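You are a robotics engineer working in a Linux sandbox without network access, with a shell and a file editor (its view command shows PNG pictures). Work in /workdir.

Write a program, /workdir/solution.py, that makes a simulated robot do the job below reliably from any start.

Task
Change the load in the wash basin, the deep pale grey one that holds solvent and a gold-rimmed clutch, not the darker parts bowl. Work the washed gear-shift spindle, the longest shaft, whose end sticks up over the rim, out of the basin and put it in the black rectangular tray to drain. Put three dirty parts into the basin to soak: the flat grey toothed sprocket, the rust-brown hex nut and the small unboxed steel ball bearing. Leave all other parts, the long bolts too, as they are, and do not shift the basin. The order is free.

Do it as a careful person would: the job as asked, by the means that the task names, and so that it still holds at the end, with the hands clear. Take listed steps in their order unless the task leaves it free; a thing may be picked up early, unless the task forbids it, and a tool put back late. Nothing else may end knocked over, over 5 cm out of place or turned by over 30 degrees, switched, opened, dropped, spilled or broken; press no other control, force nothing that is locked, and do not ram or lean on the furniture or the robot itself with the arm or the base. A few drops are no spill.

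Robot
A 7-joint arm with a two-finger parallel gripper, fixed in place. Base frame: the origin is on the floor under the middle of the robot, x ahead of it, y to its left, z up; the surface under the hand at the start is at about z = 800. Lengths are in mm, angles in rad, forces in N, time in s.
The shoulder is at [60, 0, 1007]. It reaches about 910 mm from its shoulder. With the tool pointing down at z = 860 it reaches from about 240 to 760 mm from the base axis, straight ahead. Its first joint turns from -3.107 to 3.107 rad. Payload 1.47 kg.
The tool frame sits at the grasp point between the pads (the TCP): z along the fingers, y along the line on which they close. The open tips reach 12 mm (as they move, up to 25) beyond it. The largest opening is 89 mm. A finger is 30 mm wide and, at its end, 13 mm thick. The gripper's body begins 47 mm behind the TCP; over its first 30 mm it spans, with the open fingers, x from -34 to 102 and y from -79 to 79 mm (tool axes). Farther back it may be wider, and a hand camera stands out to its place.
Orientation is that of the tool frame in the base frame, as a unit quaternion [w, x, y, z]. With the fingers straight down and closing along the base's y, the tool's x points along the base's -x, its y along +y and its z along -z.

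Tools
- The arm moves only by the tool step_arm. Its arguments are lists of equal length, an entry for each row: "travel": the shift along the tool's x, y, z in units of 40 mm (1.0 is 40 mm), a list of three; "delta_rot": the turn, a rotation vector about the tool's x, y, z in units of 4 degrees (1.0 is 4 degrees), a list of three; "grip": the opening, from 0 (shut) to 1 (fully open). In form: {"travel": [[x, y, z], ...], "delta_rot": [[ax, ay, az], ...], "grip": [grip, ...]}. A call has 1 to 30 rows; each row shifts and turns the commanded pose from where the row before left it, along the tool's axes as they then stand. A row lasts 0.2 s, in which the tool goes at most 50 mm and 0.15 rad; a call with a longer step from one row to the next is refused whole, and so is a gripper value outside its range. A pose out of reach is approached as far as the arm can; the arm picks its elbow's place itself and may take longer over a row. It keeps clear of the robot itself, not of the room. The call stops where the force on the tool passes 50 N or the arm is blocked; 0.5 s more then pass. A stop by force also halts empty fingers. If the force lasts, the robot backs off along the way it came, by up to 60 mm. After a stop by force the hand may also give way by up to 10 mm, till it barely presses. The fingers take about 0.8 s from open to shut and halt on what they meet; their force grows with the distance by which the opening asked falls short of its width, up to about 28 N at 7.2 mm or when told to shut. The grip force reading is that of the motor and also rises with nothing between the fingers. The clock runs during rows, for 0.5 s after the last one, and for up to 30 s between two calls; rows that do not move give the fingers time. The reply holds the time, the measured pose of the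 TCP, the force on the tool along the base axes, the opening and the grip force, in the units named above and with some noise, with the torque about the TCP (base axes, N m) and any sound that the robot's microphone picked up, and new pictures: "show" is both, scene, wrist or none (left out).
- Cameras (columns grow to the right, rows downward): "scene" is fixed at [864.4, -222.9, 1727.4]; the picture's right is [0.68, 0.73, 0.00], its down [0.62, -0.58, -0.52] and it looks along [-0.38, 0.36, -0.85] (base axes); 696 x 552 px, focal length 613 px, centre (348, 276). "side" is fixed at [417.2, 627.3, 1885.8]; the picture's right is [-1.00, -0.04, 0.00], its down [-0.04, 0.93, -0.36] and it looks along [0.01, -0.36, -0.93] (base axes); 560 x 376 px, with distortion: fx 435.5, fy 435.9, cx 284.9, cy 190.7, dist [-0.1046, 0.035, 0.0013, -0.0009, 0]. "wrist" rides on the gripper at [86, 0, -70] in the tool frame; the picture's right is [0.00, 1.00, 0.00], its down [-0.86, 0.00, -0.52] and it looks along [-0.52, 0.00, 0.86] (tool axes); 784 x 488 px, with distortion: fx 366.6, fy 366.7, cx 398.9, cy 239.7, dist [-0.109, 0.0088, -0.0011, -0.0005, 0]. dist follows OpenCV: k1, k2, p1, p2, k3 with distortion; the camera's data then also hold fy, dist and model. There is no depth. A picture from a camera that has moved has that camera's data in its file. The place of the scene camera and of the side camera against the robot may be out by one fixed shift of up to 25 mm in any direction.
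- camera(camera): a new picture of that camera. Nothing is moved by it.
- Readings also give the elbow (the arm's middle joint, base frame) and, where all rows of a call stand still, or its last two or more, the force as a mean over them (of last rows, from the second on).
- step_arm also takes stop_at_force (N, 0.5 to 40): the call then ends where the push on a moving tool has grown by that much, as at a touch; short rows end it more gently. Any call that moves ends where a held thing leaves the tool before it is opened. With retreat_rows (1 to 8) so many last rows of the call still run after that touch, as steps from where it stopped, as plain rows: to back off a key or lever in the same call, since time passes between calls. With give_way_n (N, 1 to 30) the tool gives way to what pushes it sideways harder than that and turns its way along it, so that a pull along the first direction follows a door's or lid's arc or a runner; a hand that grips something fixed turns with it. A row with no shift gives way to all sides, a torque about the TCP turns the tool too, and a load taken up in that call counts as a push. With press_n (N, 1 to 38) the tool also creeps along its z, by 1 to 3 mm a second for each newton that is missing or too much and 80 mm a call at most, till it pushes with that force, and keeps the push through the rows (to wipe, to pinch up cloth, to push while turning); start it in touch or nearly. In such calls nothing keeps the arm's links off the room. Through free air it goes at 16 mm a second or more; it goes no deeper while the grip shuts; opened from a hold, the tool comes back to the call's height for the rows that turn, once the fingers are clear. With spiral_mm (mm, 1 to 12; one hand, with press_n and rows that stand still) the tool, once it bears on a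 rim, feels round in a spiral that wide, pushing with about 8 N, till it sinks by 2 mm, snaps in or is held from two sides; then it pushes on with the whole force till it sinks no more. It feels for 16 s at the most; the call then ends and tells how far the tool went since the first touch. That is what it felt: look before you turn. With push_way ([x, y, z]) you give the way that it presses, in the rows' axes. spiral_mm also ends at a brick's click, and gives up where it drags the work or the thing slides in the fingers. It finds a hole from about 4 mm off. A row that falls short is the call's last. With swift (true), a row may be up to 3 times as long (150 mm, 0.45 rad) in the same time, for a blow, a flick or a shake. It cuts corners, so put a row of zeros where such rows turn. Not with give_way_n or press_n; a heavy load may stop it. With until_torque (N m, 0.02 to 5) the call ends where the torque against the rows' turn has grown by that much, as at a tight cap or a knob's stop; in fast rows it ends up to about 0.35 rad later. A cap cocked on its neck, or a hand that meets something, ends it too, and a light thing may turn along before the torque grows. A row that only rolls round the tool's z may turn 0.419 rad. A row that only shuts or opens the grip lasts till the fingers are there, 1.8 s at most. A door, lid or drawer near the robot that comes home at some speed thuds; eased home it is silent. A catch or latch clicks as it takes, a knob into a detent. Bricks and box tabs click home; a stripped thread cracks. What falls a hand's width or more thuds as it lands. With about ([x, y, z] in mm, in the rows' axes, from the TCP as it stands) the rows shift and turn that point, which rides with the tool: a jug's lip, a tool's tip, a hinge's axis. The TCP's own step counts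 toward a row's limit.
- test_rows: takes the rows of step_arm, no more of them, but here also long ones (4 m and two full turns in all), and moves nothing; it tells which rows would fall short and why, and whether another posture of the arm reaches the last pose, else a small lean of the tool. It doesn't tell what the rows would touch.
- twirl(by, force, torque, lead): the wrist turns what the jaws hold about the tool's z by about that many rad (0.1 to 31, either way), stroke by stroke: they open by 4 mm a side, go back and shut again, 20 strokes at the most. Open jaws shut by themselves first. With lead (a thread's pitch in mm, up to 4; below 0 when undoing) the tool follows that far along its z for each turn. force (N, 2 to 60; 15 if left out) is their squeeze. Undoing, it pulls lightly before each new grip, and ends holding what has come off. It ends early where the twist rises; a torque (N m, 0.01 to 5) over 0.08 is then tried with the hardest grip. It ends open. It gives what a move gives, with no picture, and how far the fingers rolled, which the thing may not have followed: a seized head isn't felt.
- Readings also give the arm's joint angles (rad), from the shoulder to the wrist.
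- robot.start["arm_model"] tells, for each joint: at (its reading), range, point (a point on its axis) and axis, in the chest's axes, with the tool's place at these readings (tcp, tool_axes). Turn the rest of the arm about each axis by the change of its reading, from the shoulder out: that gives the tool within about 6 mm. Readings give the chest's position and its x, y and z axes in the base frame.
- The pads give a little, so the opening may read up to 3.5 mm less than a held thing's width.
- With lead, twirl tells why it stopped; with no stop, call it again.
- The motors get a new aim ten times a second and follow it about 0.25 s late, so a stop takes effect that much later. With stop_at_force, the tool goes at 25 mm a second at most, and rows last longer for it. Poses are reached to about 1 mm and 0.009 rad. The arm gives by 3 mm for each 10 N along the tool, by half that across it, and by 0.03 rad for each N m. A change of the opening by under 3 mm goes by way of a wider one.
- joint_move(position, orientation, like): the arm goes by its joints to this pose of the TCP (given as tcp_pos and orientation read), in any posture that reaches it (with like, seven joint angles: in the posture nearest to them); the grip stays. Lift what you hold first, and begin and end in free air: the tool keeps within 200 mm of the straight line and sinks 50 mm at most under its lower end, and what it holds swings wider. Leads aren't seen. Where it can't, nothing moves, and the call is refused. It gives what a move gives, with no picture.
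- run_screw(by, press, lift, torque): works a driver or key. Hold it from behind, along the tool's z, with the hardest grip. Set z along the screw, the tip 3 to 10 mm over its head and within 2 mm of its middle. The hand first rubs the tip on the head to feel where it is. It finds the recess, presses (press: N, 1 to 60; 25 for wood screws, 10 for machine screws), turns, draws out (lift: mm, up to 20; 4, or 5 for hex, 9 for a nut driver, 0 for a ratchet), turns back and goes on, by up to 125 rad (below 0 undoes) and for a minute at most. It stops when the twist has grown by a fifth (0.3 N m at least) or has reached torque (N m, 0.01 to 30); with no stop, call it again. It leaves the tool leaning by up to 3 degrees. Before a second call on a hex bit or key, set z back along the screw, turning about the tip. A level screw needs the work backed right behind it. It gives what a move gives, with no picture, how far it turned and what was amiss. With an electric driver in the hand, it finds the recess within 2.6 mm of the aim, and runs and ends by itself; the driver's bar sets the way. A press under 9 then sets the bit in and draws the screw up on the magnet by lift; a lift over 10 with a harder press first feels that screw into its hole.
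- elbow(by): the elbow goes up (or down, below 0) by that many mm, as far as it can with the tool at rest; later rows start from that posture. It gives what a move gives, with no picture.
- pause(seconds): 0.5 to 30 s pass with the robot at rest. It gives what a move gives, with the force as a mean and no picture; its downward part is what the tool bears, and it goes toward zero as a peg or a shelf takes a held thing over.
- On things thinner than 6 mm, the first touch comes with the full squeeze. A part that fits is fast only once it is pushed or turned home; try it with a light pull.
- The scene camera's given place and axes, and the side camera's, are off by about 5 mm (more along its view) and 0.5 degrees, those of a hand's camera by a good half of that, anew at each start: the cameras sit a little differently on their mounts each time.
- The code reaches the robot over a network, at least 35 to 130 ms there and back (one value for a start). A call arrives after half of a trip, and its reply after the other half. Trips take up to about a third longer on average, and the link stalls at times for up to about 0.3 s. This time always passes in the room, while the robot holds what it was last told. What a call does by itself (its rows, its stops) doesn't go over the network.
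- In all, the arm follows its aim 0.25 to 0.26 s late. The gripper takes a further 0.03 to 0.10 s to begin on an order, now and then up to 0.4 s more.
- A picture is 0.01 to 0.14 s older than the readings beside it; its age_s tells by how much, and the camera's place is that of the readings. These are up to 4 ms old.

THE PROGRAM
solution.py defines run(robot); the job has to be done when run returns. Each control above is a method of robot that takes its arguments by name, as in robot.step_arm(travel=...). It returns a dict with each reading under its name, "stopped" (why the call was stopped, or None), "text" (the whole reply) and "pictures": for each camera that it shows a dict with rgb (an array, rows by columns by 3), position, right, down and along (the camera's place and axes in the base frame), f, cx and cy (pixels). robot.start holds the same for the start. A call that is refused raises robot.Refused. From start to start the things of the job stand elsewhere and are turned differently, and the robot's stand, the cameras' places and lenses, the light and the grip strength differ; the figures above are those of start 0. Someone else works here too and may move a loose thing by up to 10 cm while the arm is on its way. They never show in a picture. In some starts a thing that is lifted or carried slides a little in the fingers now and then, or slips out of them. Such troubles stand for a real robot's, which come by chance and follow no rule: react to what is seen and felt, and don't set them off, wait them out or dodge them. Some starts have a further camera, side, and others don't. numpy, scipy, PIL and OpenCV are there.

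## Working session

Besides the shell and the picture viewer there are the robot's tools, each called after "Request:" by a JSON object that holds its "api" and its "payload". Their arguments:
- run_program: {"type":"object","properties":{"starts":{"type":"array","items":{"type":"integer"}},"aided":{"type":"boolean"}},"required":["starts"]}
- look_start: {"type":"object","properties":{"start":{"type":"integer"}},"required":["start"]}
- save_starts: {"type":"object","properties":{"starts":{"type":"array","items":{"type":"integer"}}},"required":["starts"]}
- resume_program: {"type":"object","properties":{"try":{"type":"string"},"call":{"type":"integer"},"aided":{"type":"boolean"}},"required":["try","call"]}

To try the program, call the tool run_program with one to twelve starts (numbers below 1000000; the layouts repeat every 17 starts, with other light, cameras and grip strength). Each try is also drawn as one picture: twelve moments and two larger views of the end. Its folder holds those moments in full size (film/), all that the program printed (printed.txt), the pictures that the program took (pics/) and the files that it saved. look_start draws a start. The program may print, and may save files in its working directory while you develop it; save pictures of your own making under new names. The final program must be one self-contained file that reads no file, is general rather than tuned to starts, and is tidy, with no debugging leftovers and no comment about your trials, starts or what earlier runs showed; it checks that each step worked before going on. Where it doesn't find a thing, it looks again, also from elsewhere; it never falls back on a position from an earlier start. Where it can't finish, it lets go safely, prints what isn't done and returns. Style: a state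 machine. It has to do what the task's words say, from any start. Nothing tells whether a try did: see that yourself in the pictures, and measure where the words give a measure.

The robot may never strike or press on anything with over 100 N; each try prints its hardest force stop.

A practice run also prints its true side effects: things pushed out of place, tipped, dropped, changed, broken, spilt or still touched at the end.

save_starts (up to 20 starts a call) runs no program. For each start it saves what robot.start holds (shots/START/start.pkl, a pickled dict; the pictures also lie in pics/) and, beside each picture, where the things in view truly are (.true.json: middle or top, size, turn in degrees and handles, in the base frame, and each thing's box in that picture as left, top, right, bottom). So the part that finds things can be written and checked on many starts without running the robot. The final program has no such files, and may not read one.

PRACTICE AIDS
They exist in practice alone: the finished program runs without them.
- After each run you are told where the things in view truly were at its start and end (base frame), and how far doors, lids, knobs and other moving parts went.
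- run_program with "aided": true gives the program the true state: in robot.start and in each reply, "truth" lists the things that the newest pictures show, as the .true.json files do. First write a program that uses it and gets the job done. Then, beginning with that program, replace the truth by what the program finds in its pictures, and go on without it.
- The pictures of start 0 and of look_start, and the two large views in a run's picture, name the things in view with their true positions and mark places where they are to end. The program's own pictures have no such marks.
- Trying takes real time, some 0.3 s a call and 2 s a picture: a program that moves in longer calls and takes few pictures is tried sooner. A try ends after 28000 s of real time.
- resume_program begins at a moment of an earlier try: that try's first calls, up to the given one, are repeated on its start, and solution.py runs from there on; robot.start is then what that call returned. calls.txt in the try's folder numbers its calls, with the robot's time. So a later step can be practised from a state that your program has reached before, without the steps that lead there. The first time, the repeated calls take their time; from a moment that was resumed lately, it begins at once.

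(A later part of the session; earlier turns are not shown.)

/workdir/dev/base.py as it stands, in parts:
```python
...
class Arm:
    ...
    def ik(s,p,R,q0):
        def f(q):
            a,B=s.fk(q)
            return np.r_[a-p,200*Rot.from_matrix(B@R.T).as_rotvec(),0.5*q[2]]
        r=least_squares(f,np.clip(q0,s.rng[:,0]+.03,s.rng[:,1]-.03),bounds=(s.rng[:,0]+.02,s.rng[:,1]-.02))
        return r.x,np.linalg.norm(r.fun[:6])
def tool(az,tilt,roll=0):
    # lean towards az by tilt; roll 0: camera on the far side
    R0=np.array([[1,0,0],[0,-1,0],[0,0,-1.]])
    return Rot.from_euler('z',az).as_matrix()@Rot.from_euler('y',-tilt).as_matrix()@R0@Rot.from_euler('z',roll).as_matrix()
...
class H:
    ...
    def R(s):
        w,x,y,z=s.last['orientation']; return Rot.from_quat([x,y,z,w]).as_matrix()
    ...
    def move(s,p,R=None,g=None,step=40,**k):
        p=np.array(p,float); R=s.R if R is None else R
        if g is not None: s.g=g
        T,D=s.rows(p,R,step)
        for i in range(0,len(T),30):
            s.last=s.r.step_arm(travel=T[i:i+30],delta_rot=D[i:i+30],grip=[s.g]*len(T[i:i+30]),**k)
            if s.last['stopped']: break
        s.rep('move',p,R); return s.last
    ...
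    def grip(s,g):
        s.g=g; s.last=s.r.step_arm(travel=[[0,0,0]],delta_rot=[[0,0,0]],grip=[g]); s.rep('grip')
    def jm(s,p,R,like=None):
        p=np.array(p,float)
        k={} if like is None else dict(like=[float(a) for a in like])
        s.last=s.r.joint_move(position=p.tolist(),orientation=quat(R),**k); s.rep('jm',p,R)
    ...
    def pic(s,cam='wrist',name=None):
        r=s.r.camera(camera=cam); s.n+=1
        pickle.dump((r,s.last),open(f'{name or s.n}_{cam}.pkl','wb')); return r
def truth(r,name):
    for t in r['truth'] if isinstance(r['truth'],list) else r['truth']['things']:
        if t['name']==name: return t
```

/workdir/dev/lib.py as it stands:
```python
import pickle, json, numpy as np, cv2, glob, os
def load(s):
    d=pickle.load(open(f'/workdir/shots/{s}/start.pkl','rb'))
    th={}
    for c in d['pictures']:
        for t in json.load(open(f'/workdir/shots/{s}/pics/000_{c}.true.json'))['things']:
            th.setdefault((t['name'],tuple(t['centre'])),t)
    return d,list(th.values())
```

```bash
cd /workdir; cat > dev/mont.py <<'EOF'
import sys,cv2,numpy as np
# mont.py out cols scale files...
out,cols,sc=sys.argv[1],int(sys.argv[2]),float(sys.argv[3]); ims=[]
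for f in sys.argv[4:]:
    im=cv2.imread(f); im=cv2.resize(im,None,fx=sc,fy=sc,interpolation=cv2.INTER_CUBIC if sc>1 else cv2.INTER_AREA)
    p=f.split('/'); cv2.putText(im,(p[-3][:16]+' ' if len(p)>2 else '')+p[-1][:-4],(5,18),0,.5,(0,255,255),1); ims.append(im)
h=max(i.shape[0] for i in ims); w=max(i.shape[1] for i in ims)
rows=-(-len(ims)//cols); M=np.zeros((rows*h,cols*w,3),np.uint8)
for k,i in enumerate(ims): M[k//cols*h:k//cols*h+i.shape[0],k%cols*w:k%cols*w+i.shape[1]]=i
cv2.imwrite(out,M)
EOF
P=runs/002_start0/pics; python3 dev/mont.py dev/a.png 2 1.2 $P/005_wrist.png $P/007_wrist.png $P/009_wrist.png $P/012_wrist.png;  python3 dev/mont.py dev/b.png 2 1 $P/016_wrist.png $P/022_wrist.png $P/024_wrist.png $P/026_wrist.png $P/029_wrist.png $P/031_wrist.png; cat runs/002_start0/calls.txt | head -20
```

```text
1 3.6 s joint_move
2 3.7 s camera
3 6.7 s step_arm
4 6.8 s camera
5 8.1 s step_arm
6 8.2 s camera
7 10.0 s step_arm
8 10.1 s camera
9 12.4 s step_arm
10 12.5 s camera
11 12.6 s camera
12 12.7 s camera
13 15.1 s step_arm
14 15.2 s camera
15 15.3 s camera
16 16.9 s step_arm
17 18.9 s step_arm
18 20.4 s step_arm
19 20.5 s camera
20 22.1 s step_arm
```

View /workdir/dev/a.png

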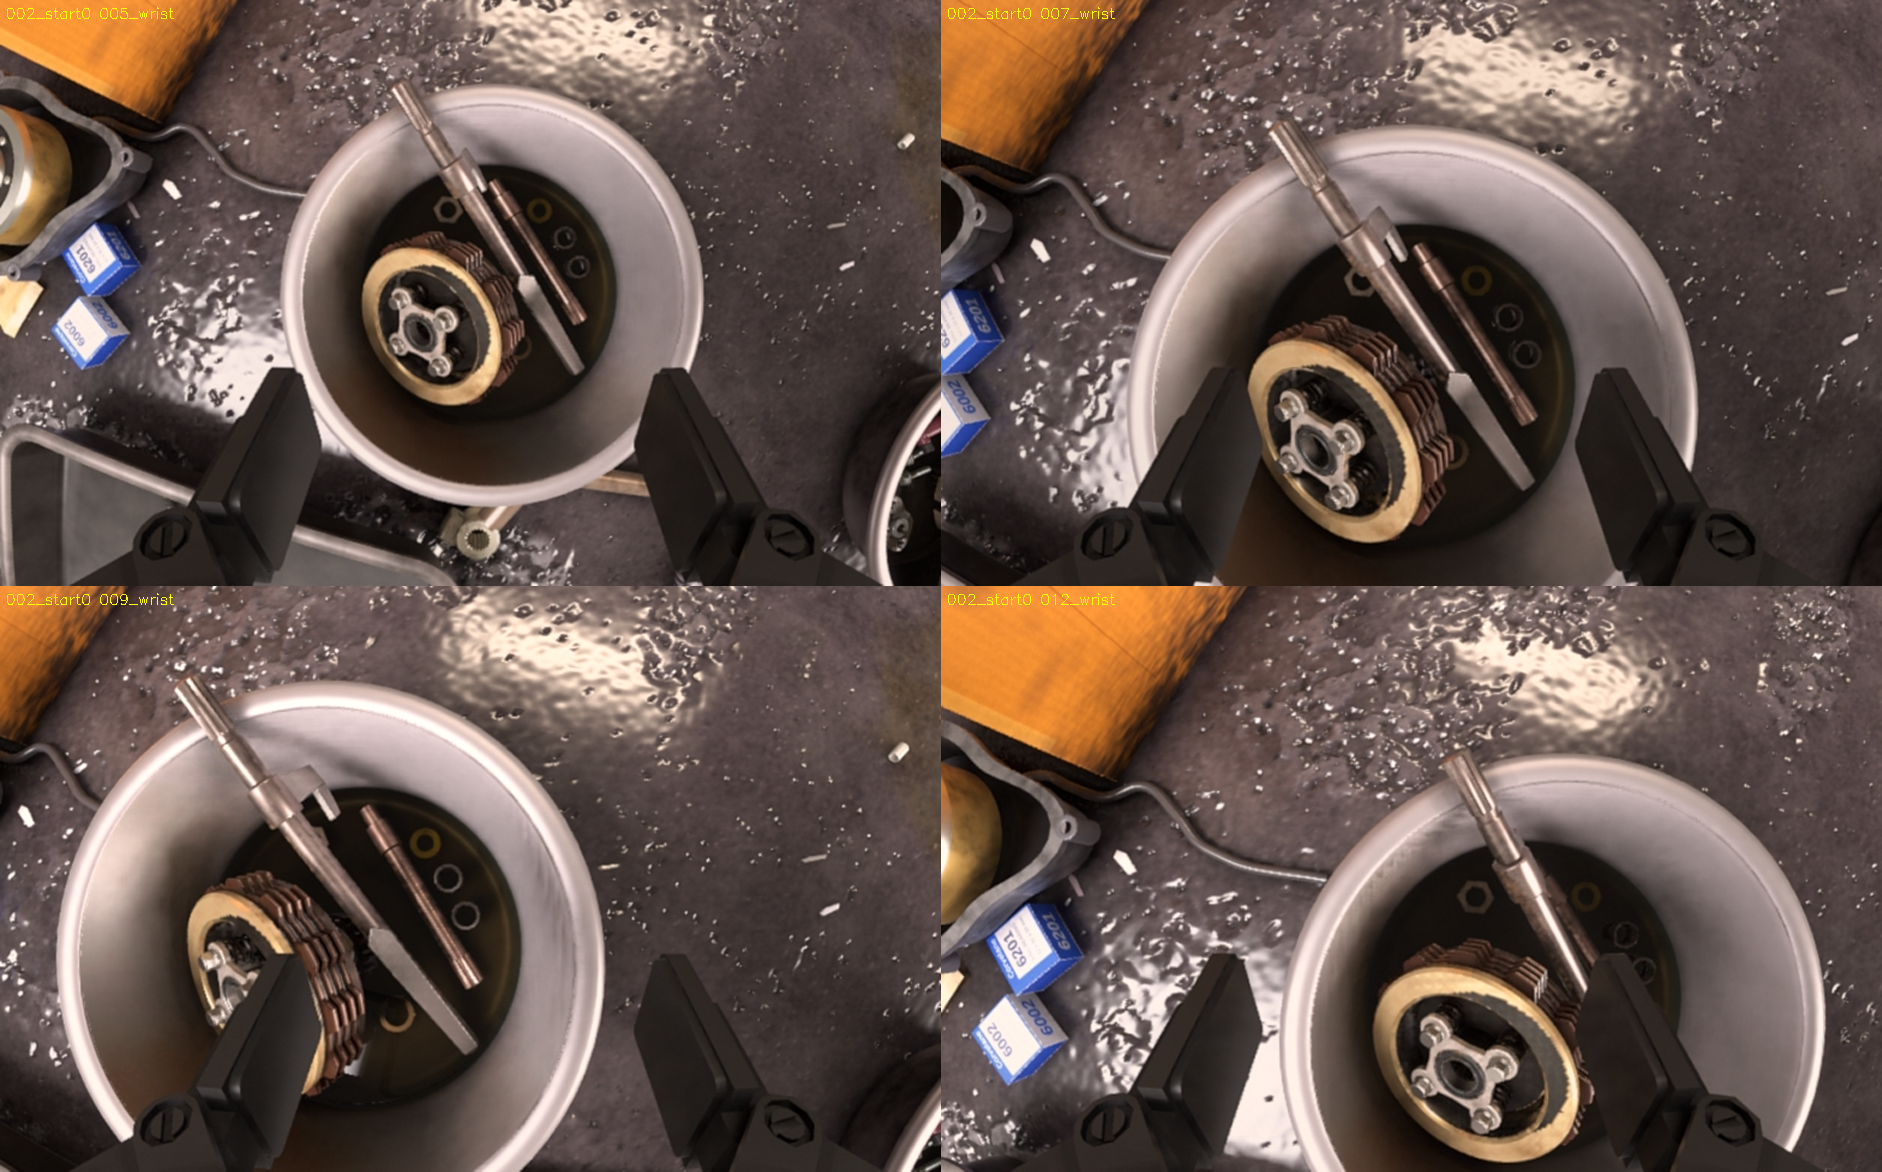

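View /workdir/dev/b.png

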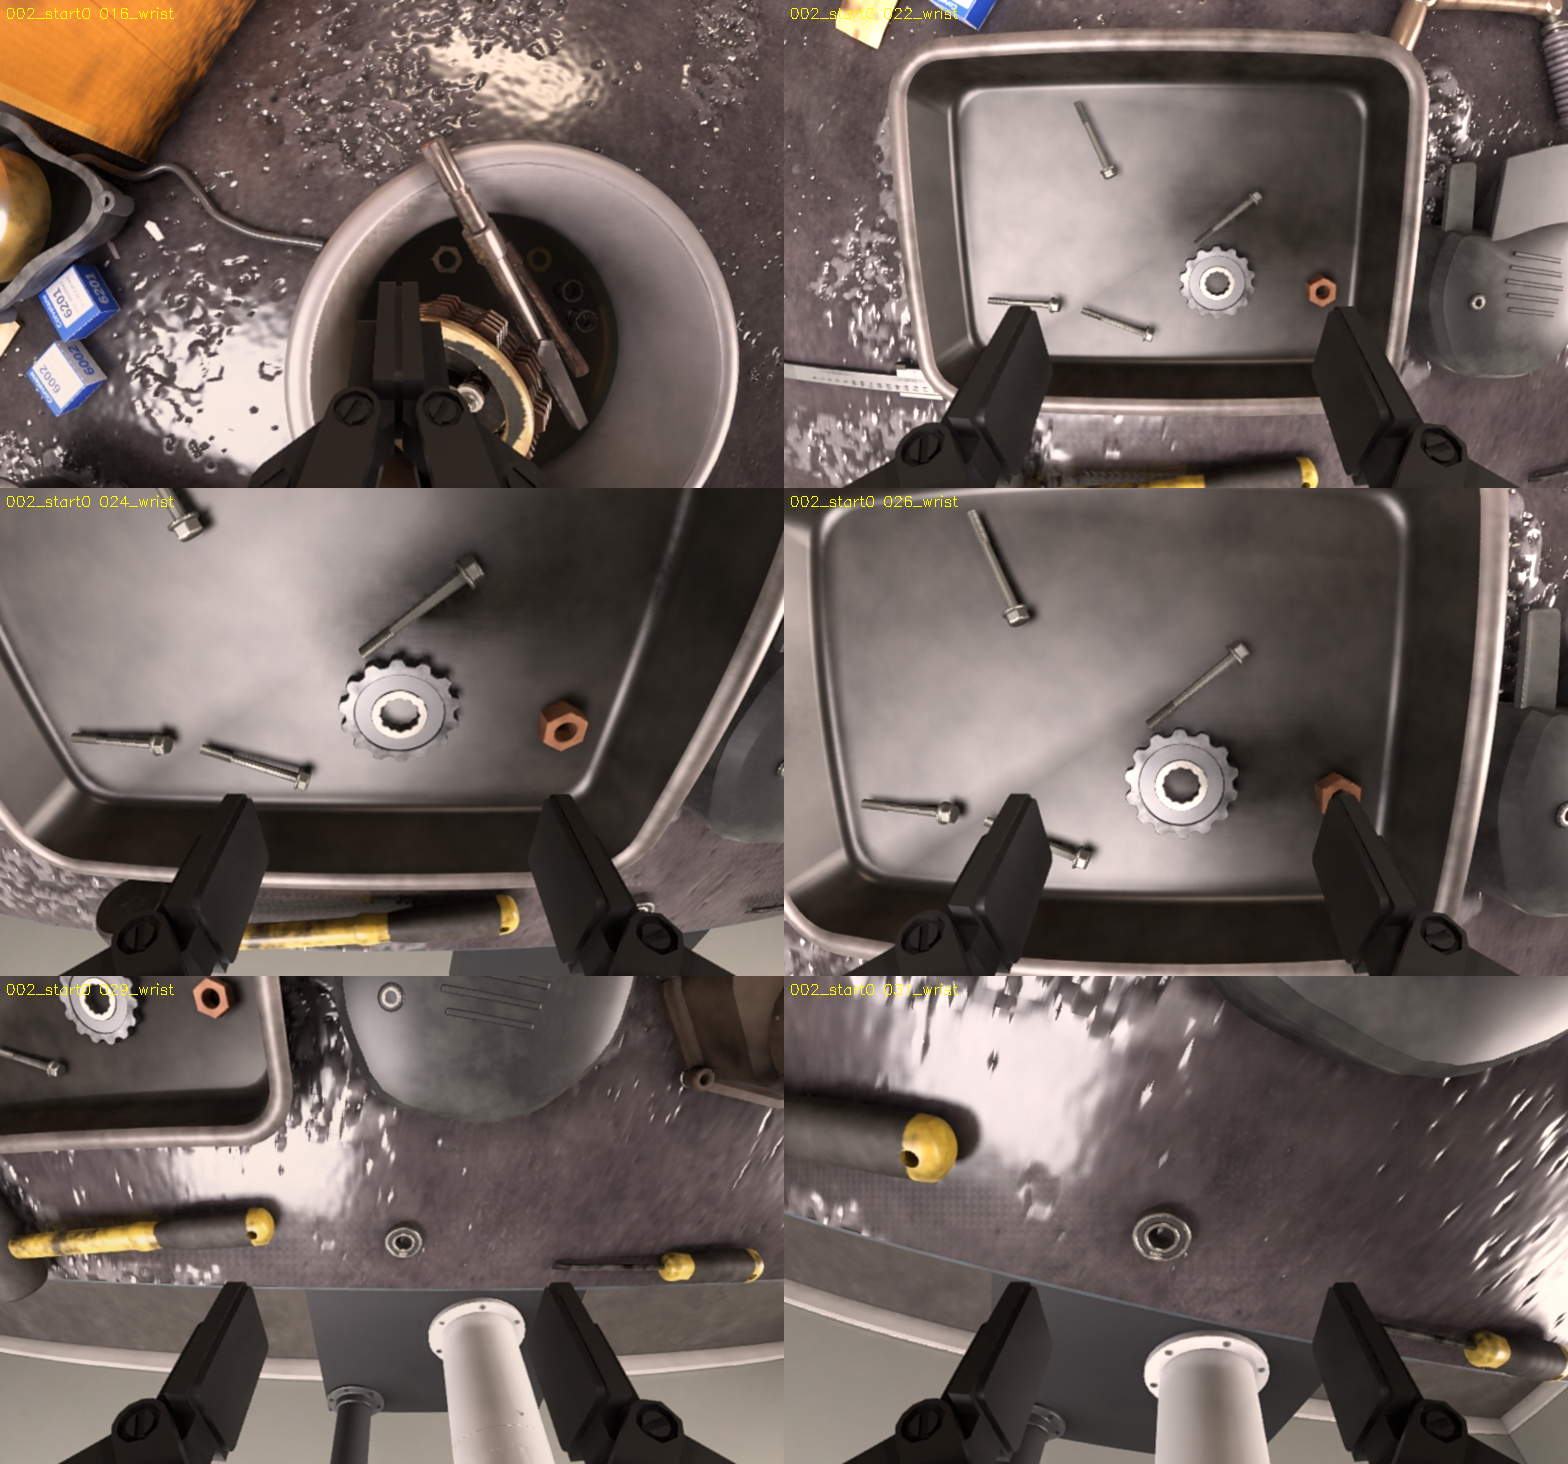

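```bash
cd /workdir; cat >> dev/lib.py <<'EOF'
np.set_printoptions(precision=2,suppress=True,linewidth=160)
class Cam:
    def __init__(s,p):
        s.img=p['rgb']; s.o=np.array(p['position'],float); s.M=np.array([p['right'],p['down'],p['along']],float)
        s.K=np.array([[p['f'],0,p['cx']],[0,p.get('fy',p['f']),p['cy']],[0,0,1.]]); s.D=np.array(p.get('dist',[0]*5),float)
    def proj(s,P):
        c=(np.asarray(P,float)-s.o)@s.M.T; x=c[...,0]/c[...,2]; y=c[...,1]/c[...,2]; r=x*x+y*y
        k1,k2,p1,p2,k3=s.D; g=1+r*(k1+r*(k2+r*k3))
        return np.stack([s.K[0,0]*(x*g+2*p1*x*y+p2*(r+2*x*x))+s.K[0,2],s.K[1,1]*(y*g+p1*(r+2*y*y)+2*p2*x*y)+s.K[1,2]],-1)
    def ray(s,uv):
        n=cv2.undistortPointsIter(np.array(uv,float).reshape(-1,1,2),s.K,s.D,None,None,(3,50,1e-6)).reshape(-1,2)
        d=np.c_[n,np.ones(len(n))]@s.M; return d/np.linalg.norm(d,axis=1)[:,None]
    def hit(s,uv,z):
        d=s.ray(uv); return s.o+d*((z-s.o[2])/d[:,2])[:,None]
    def ortho(s,c,half,res,z):
        g=np.arange(-half,half+1e-6,res); X,Y=np.meshgrid(c[0]+g,c[1]-g)
        uv=s.proj(np.stack([X,Y,X*0+z],-1)).astype(np.float32)
        return cv2.remap(s.img,uv[...,0],uv[...,1],cv2.INTER_CUBIC)
def loadpic(path):
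    p=json.load(open(path[:-4]+'.json')); p['rgb']=cv2.imread(path)[...,::-1].copy(); return p
def tri(cams,uvs):
    A=np.zeros((3,3));b=np.zeros(3)
    for c,uv in zip(cams,uvs):
        d=c.ray(uv)[0]; Q=np.eye(3)-np.outer(d,d); A+=Q; b+=Q@c.o
    P=np.linalg.solve(A,b); return P,[np.round(c.proj(P)-uv,1) for c,uv in zip(cams,uvs)]
EOF
python3 -c "
import sys; sys.path.insert(0,'dev')
from lib import *
C=[Cam(loadpic(f'runs/002_start0/pics/{n}_wrist.png')) for n in ('005','007','009','012')]
off=np.array([[0,0],[941,0],[0,586],[941,586]])
for name,pts in dict(top=[(399,85),(1279,126),(184,682),(1453,757)],bot=[(577,371),(1527,486),(471,1050),None],flat=[(526,277),(1458,374),(377,930),None],collar=[(452,172),(1356,236),(262,792),(1512,868)],
  nut=[(448,210),(1360,280),None,(1475,896)],gw=[(539,209),(1476,280),(425,842),(1586,896)],sp1=[(563,238),(1508,318),(448,878),(1624,934)],sp2=[(578,267),(1527,353),(466,915),None],s2a=[(496,182),(1420,246),(366,808),None],s2b=[(579,321),(1529,420),(473,985),None],cw=[None,(1450,450),(397,1015),None],hook=[(484,189),(1404,258),(334,817),None],armtop=[(465,150),(1379,208),(310,768),None]).items():
    ix=[i for i in range(4) if pts[i]]
    P,e=tri([C[i] for i in ix],[(np.array(pts[i])-off[i])/1.2 for i in ix]); print(name,P,P-[804,206,800],np.abs(e).max())
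ims=[c.ortho((804,206),140,.4,810) for c in C]
cv2.imwrite('dev/a.png',np.vstack([np.hstack(ims[:2]),np.hstack(ims[2:])])[...,::-1])
"
```

```text
top [897.98 283.43 904.75] [ 93.98  77.43 104.75] 2.3
bot [763.2  125.53 808.32] [-40.8  -80.47   8.32] 0.6
flat [820.2  187.12 854.3 ] [ 16.2  -18.88  54.3 ] 1.8
collar [866.14 247.04 882.28] [62.14 41.04 82.28] 4.3
nut [853.67 250.96 808.19] [49.67 44.96  8.19] 1.5
gw [872.32 185.25 804.19] [ 68.32 -20.75   4.19] 1.1
sp1 [854.56 164.53 821.06] [ 50.56 -41.47  21.06] 1.0
sp2 [837.95 148.94 819.47] [ 33.95 -57.06  19.47] 1.7
s2a [881.33 222.11 815.12] [77.33 16.11 15.12] 1.5
s2b [800.05 134.42 807.08] [ -3.95 -71.58   7.08] 1.7
cw [769.31 173.35 799.79] [-34.69 -32.65  -0.21] 1.7
hook [868.37 227.54 844.41] [64.37 21.54 44.41] 1.7
armtop [888.89 246.   848.7 ] [84.89 40.   48.7 ] 2.0
```

View /workdir/dev/a.png

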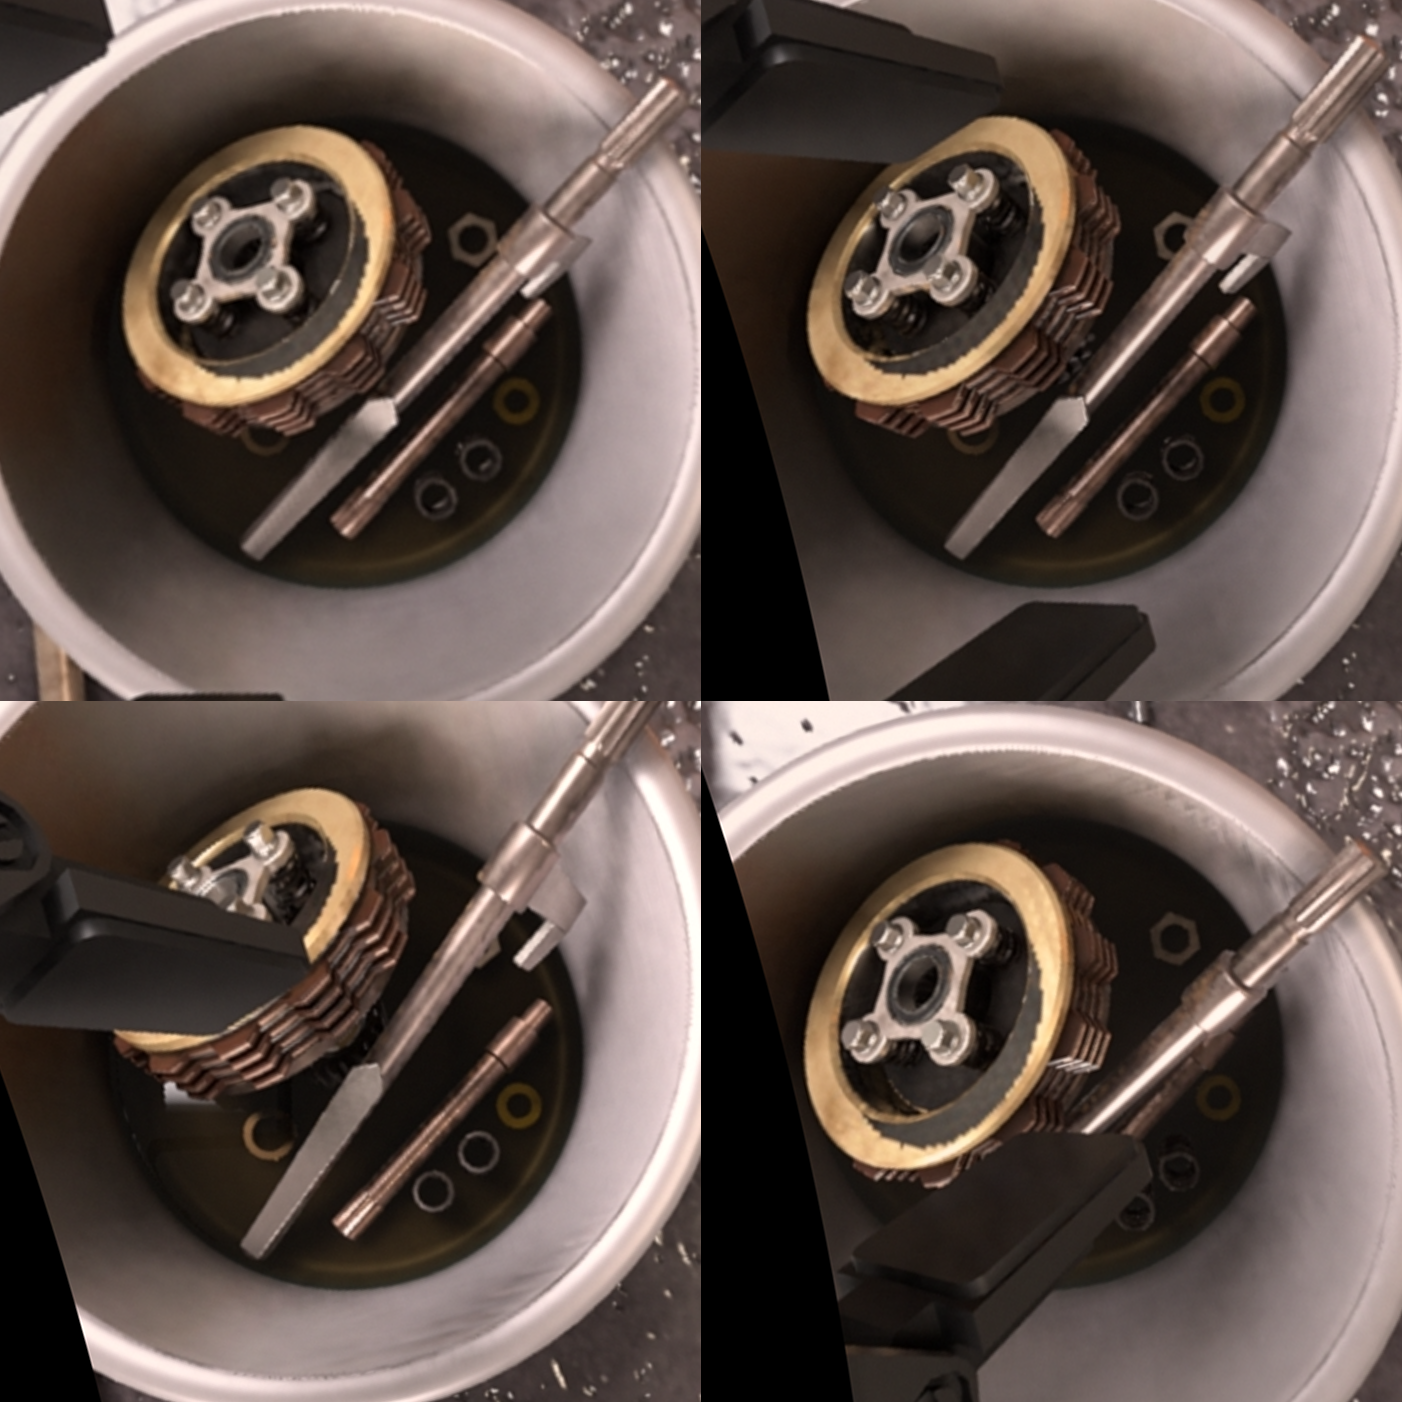

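```bash
cd /workdir; cp dev/base.py solution.py; cat >> solution.py <<'EOF'
def run(robot):
    h=H(robot); S=robot.start
    b=np.array(truth(S,'wash basin')['centre']); az=np.arctan2(b[1],b[0]-60)
    p=np.array([500,150,1100.]); R=tool(az,0.2)
    q,e=h.arm.ik(p,R,[az,.3,0,2,0,1,0]); h.jm(p,R,q)
    seen={}
    def note(r):
        for t in r['truth']: seen[(t['name'],tuple(t['centre']))]=t
    for d,a,t,ro in [((0,-60,945),az,40,0),((20,-90,940),az+.5,35,0),((-20,-100,940),az+.8,40,0),((40,20,960),az,55,0),((0,-60,945),az,25,-60)]:
        h.move([b[0]+d[0],b[1]+d[1],d[2]],tool(a,np.radians(t),np.radians(ro))); h.move(h.p); note(h.pic())
    for t in seen.values(): print(t)
    h.move([650,50,1150],tool(0,np.radians(40)))
    c=S['pictures']['scene']; o=np.array(c['position']); al=np.array(c['along']); ri=np.array(c['right']); dn=np.array(c['down'])
    p=o+al*420+dn*70
    for x in (-al,ri):
        z=dn; R=np.c_[x,np.cross(z,x),z]; R=Rot.from_matrix(R).as_matrix()
        h.move(p,R,g=1); h.move(h.p); h.pic('scene'); h.grip(.3); h.pic('scene')
EOF
```

```text
(no output)
```

Request:
{"api": "run_program", "payload": {"starts": [0], "aided": true}}

```text
start 0: the program ran to its end; ended at 32 s after 27 calls; force stops 0; side effects: none; picture: runs/003_start0/film.png
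truly, at the start (base frame, mm): gear-shift spindle middle [842.0, 205.0, 847.0], turned 50.0 degrees; drain tray middle [492.0, 350.0, 833.0], turned 180.0 degrees; front sprocket middle [451.0, 304.0, 812.0], turned -178.0 degrees; wash basin middle [804.0, 206.0, 846.0], turned 90.0 degrees; rusty nut middle [444.0, 220.0, 814.0], turned -178.0 degrees; worn ball bearing middle [252.0, 98.0, 804.0], turned -90.0 degrees; sprocket cover middle [468.0, 51.0, 825.0], turned 90.0 degrees; worn ball bearing inner race middle [252.0, 98.0, 804.0], turned to 0.0 degrees (shut 0.0, open 360.0); long flange bolt middle [502.0, 296.0, 816.0], turned -51.0 degrees; long flange bolt middle [417.0, 384.0, 811.0], turned -110.0 degrees; kick-start lever boss middle [634.0, 164.0, 811.0], turned to -0.0 degrees (shut 0.0, open -95.0); kick-start lever middle [647.0, 51.0, 815.0], turned 90.0 degrees; clutch cover middle [510.0, -202.0, 842.0], turned 90.0 degrees; long flange bolt middle [562.0, 397.0, 820.0], turned -156.0 degrees; flat screwdriver middle [225.0, -150.0, 815.0], turned 92.0 degrees; long flange bolt middle [433.0, 461.0, 812.0], turned -92.0 degrees
truly, at the end (base frame, mm): gear-shift spindle middle [842.0, 205.0, 847.0], turned 50.0 degrees; drain tray middle [492.0, 350.0, 833.0], turned 180.0 degrees; front sprocket middle [451.0, 304.0, 812.0], turned -178.0 degrees; wash basin middle [804.0, 206.0, 846.0], turned 90.0 degrees; rusty nut middle [444.0, 220.0, 814.0], turned -178.0 degrees; worn ball bearing middle [252.0, 98.0, 804.0], turned -90.0 degrees
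truly, parts that move: worn ball bearing inner race turns from 0 (shut) to 360 (open) degrees: 0 at the start, 0 to 0 on the way, 0 at the end; kick-start lever boss turns from 0 (shut) to -95 (open) degrees: -0 at the start, -0 to -0 on the way, -0 at the end
'foot_top_z': [839.0, 883.0]}
{'name': 'clutch spring', 'centre': [840.0, 150.0, 816.0], 'size': [16.0, 16.0, 24.0], 'yaw': 90.0, 'tilt': 0, 'foot_top_z': [804.0, 828.0]}
{'name': 'clutch pack', 'centre': [778.0, 235.0, 849.0], 'size': [110.0, 110.0, 31.0], 'yaw': 136.0, 'tilt': 37, 'foot_top_z': [804.0, 895.0]}
{'name': 'clutch spring', 'centre': [857.0, 165.0, 816.0], 'size': [16.0, 16.0, 24.0], 'yaw': 130.0, 'tilt': 0, 'foot_top_z': [804.0, 828.0]}
{'name': 'clutch bolt', 'centre': [788.0, 258.0, 862.0], 'size': [10.0, 9.0, 18.0], 'yaw': 136.0, 'tilt': 37, 'foot_top_z': [852.0, 872.0]}
{'name': 'drive gear', 'centre': [801.0, 213.0, 821.0], 'size': [42.0, 42.0, 35.0], 'yaw': 90.0, 'tilt': 0, 'foot_top_z': [804.0, 839.0]}
{'name': 'clutch pack spring', 'centre': [792.0, 254.0, 853.0], 'size': [14.0, 14.0, 17.0], 'yaw': 136.0, 'tilt': 37, 'foot_top_z': [842.0, 864.0]}
{'name': 'clutch pack spring', 'centre': [789.0, 224.0, 867.0], 'size': [14.0, 14.0, 17.0], 'yaw': 136.0, 'tilt': 37, 'foot_top_z': [856.0, 878.0]}
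{'name': 'kick-start shaft', 'centre': [843.0, 180.0, 810.0], 'size': [122.0, 14.0, 14.0], 'yaw': 48.0, 'tilt': 22, 'foot_top_z': [801.0, 819.0]}
{'name': 'clutch bolt', 'centre': [758.0, 255.0, 848.0], 'size': [10.0, 9.0, 18.0], 'yaw': 136.0, 'tilt': 37, 'foot_top_z': [837.0, 858.0]}
move t 21.4 [650.6, 47.7, 1149.9] err [ 0.6 -2.3 -0.1] 0.26 F [-0.4, -1.4, 0.0] T [-0.02, -0.01, 0.02] op 88.8 0.1 [0.258, -0.093, -0.157, 1.92, -0.129, 0.621, 0.171] None
move t 23.5 [747.2, -113.4, 1333.1] err [-0.03 -0.56 -0.03] 0.48 F [0.0, 0.4, 0.4] T [0.01, 0.0, -0.01] op 88.8 0.0 [0.159, 0.429, -0.246, 0.878, -0.586, 1.08, 0.806] None
move t 24.4 [746.9, -113.4, 1333.6] err [-0.3  0.   0.5] 0.18 F [-0.3, 0.1, -0.2] T [-0.02, 0.02, 0.02] op 88.8 0.1 [0.161, 0.428, -0.248, 0.881, -0.588, 1.079, 0.806] None
grip t 25.8 [746.8, -113.4, 1333.7] err None None F [0.0, 0.2, 0.0] T [0.01, 0.04, 0.03] op 26.2 0.0 [0.161, 0.428, -0.248, 0.881, -0.588, 1.079, 0.806] None
move t 29.4 [746.9, -111.6, 1332.0] err [-0.33  1.24 -1.13] 0.13 F [0.2, 0.6, -0.8] T [0.03, 0.02, -0.03] op 88.8 0.1 [0.072, 0.412, -0.093, 0.899, -0.677, 1.087, -0.73] None
move t 30.2 [746.8, -111.5, 1332.1] err [-0.1  0.1  0.1] 0.25 F [-1.8, 0.2, -0.5] T [-0.02, -0.02, 0.01] op 88.8 0.1 [0.073, 0.41, -0.094, 0.899, -0.677, 1.087, -0.724] None
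grip t 31.7 [746.8, -111.5, 1332.1] err None None F [-0.1, 0.0, 0.5] T [0.0, -0.02, -0.01] op 26.5 0.0 [0.073, 0.41, -0.094, 0.899, -0.677, 1.087, -0.724] None
```

```bash
cd /workdir; grep "'name'" runs/003_start0/printed.txt | grep -v -e "clutch bolt" -e "pack spring"; P=runs/003_start0/pics; ls $P/*.png; python3 - <<'EOF'
import sys; sys.path.insert(0,'dev')
from lib import *
from scipy.spatial.transform import Rotation as Rot
ims=[]
for n,ax in ((6,1),(7,1),(8,0),(9,0)):
    r,l=pickle.load(open(f'runs/003_start0/{n}_scene.pkl','rb')); c=Cam(r['pictures']['scene'])
    w,x,y,z=l['orientation']; R=Rot.from_quat([x,y,z,w]).as_matrix(); p=np.array(l['tcp_pos'])
    A,Z=np.meshgrid(np.arange(-110,150,.55),np.arange(-260,40,.55))
    uv=c.proj(p+A[...,None]*R[:,ax]+Z[...,None]*R[:,2]).astype(np.float32)
    im=cv2.remap(c.img,uv[...,0],uv[...,1],cv2.INTER_CUBIC)
    for a in range(-100,150,20):
        for zz in range(-260,40,20): cv2.circle(im,(int((a+110)/.55),int((zz+260)/.55)),3 if a==0 or zz==0 else 1,(255,0,0),-1)
    ims.append(im)
cv2.imwrite('dev/b.png',np.hstack(ims)[...,::-1])
EOF
python3 dev/mont.py dev/a.png 2 1 $(ls $P/*wrist.png | tail -4)
```

```text
{'name': 'gear-shift spindle', 'centre': [842.0, 205.0, 847.0], 'size': [230.0, 49.0, 18.0], 'yaw': 50.0, 'tilt': 114, 'foot_top_z': [774.0, 919.0]}
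{'name': 'drain tray', 'centre': [492.0, 350.0, 833.0], 'size': [270.0, 350.0, 50.0], 'yaw': 180.0, 'tilt': 4, 'foot_top_z': [799.0, 866.0]}
{'name': 'front sprocket', 'centre': [451.0, 304.0, 812.0], 'size': [60.0, 60.0, 7.0], 'yaw': -178.0, 'tilt': 4, 'foot_top_z': [807.0, 818.0]}
{'name': 'wash basin', 'centre': [804.0, 206.0, 846.0], 'size': [243.0, 243.0, 92.0], 'yaw': 90.0, 'tilt': 0, 'foot_top_z': [800.0, 892.0]}
{'name': 'rusty nut', 'centre': [444.0, 220.0, 814.0], 'size': [23.0, 23.0, 12.0], 'yaw': -178.0, 'tilt': 4, 'foot_top_z': [808.0, 821.0]}
{'name': 'worn ball bearing', 'centre': [252.0, 98.0, 804.0], 'size': [32.0, 32.0, 9.0], 'yaw': -90.0, 'tilt': 0, 'foot_top_z': [800.0, 809.0]}
{'name': 'clutch lifter plate', 'centre': [772.0, 241.0, 861.0], 'size': [63.0, 63.0, 8.0], 'yaw': 136.0, 'tilt': 37, 'foot_top_z': [839.0, 883.0]}
{'name': 'clutch spring', 'centre': [840.0, 150.0, 816.0], 'size': [16.0, 16.0, 24.0], 'yaw': 90.0, 'tilt': 0, 'foot_top_z': [804.0, 828.0]}
{'name': 'clutch pack', 'centre': [778.0, 235.0, 849.0], 'size': [110.0, 110.0, 31.0], 'yaw': 136.0, 'tilt': 37, 'foot_top_z': [804.0, 895.0]}
{'name': 'clutch spring', 'centre': [857.0, 165.0, 816.0], 'size': [16.0, 16.0, 24.0], 'yaw': 130.0, 'tilt': 0, 'foot_top_z': [804.0, 828.0]}
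{'name': 'drive gear', 'centre': [801.0, 213.0, 821.0], 'size': [42.0, 42.0, 35.0], 'yaw': 90.0, 'tilt': 0, 'foot_top_z': [804.0, 839.0]}
{'name': 'kick-start shaft', 'centre': [843.0, 180.0, 810.0], 'size': [122.0, 14.0, 14.0], 'yaw': 48.0, 'tilt': 22, 'foot_top_z': [801.0, 819.0]}
runs/003_start0/pics/000_scene.png
runs/003_start0/pics/000_side.png
runs/003_start0/pics/000_wrist.png
runs/003_start0/pics/005_wrist.png
runs/003_start0/pics/008_wrist.png
runs/003_start0/pics/012_wrist.png
runs/003_start0/pics/015_wrist.png
runs/003_start0/pics/019_wrist.png
runs/003_start0/pics/024_scene.png
runs/003_start0/pics/026_scene.png
runs/003_start0/pics/029_scene.png
runs/003_start0/pics/031_scene.png
```

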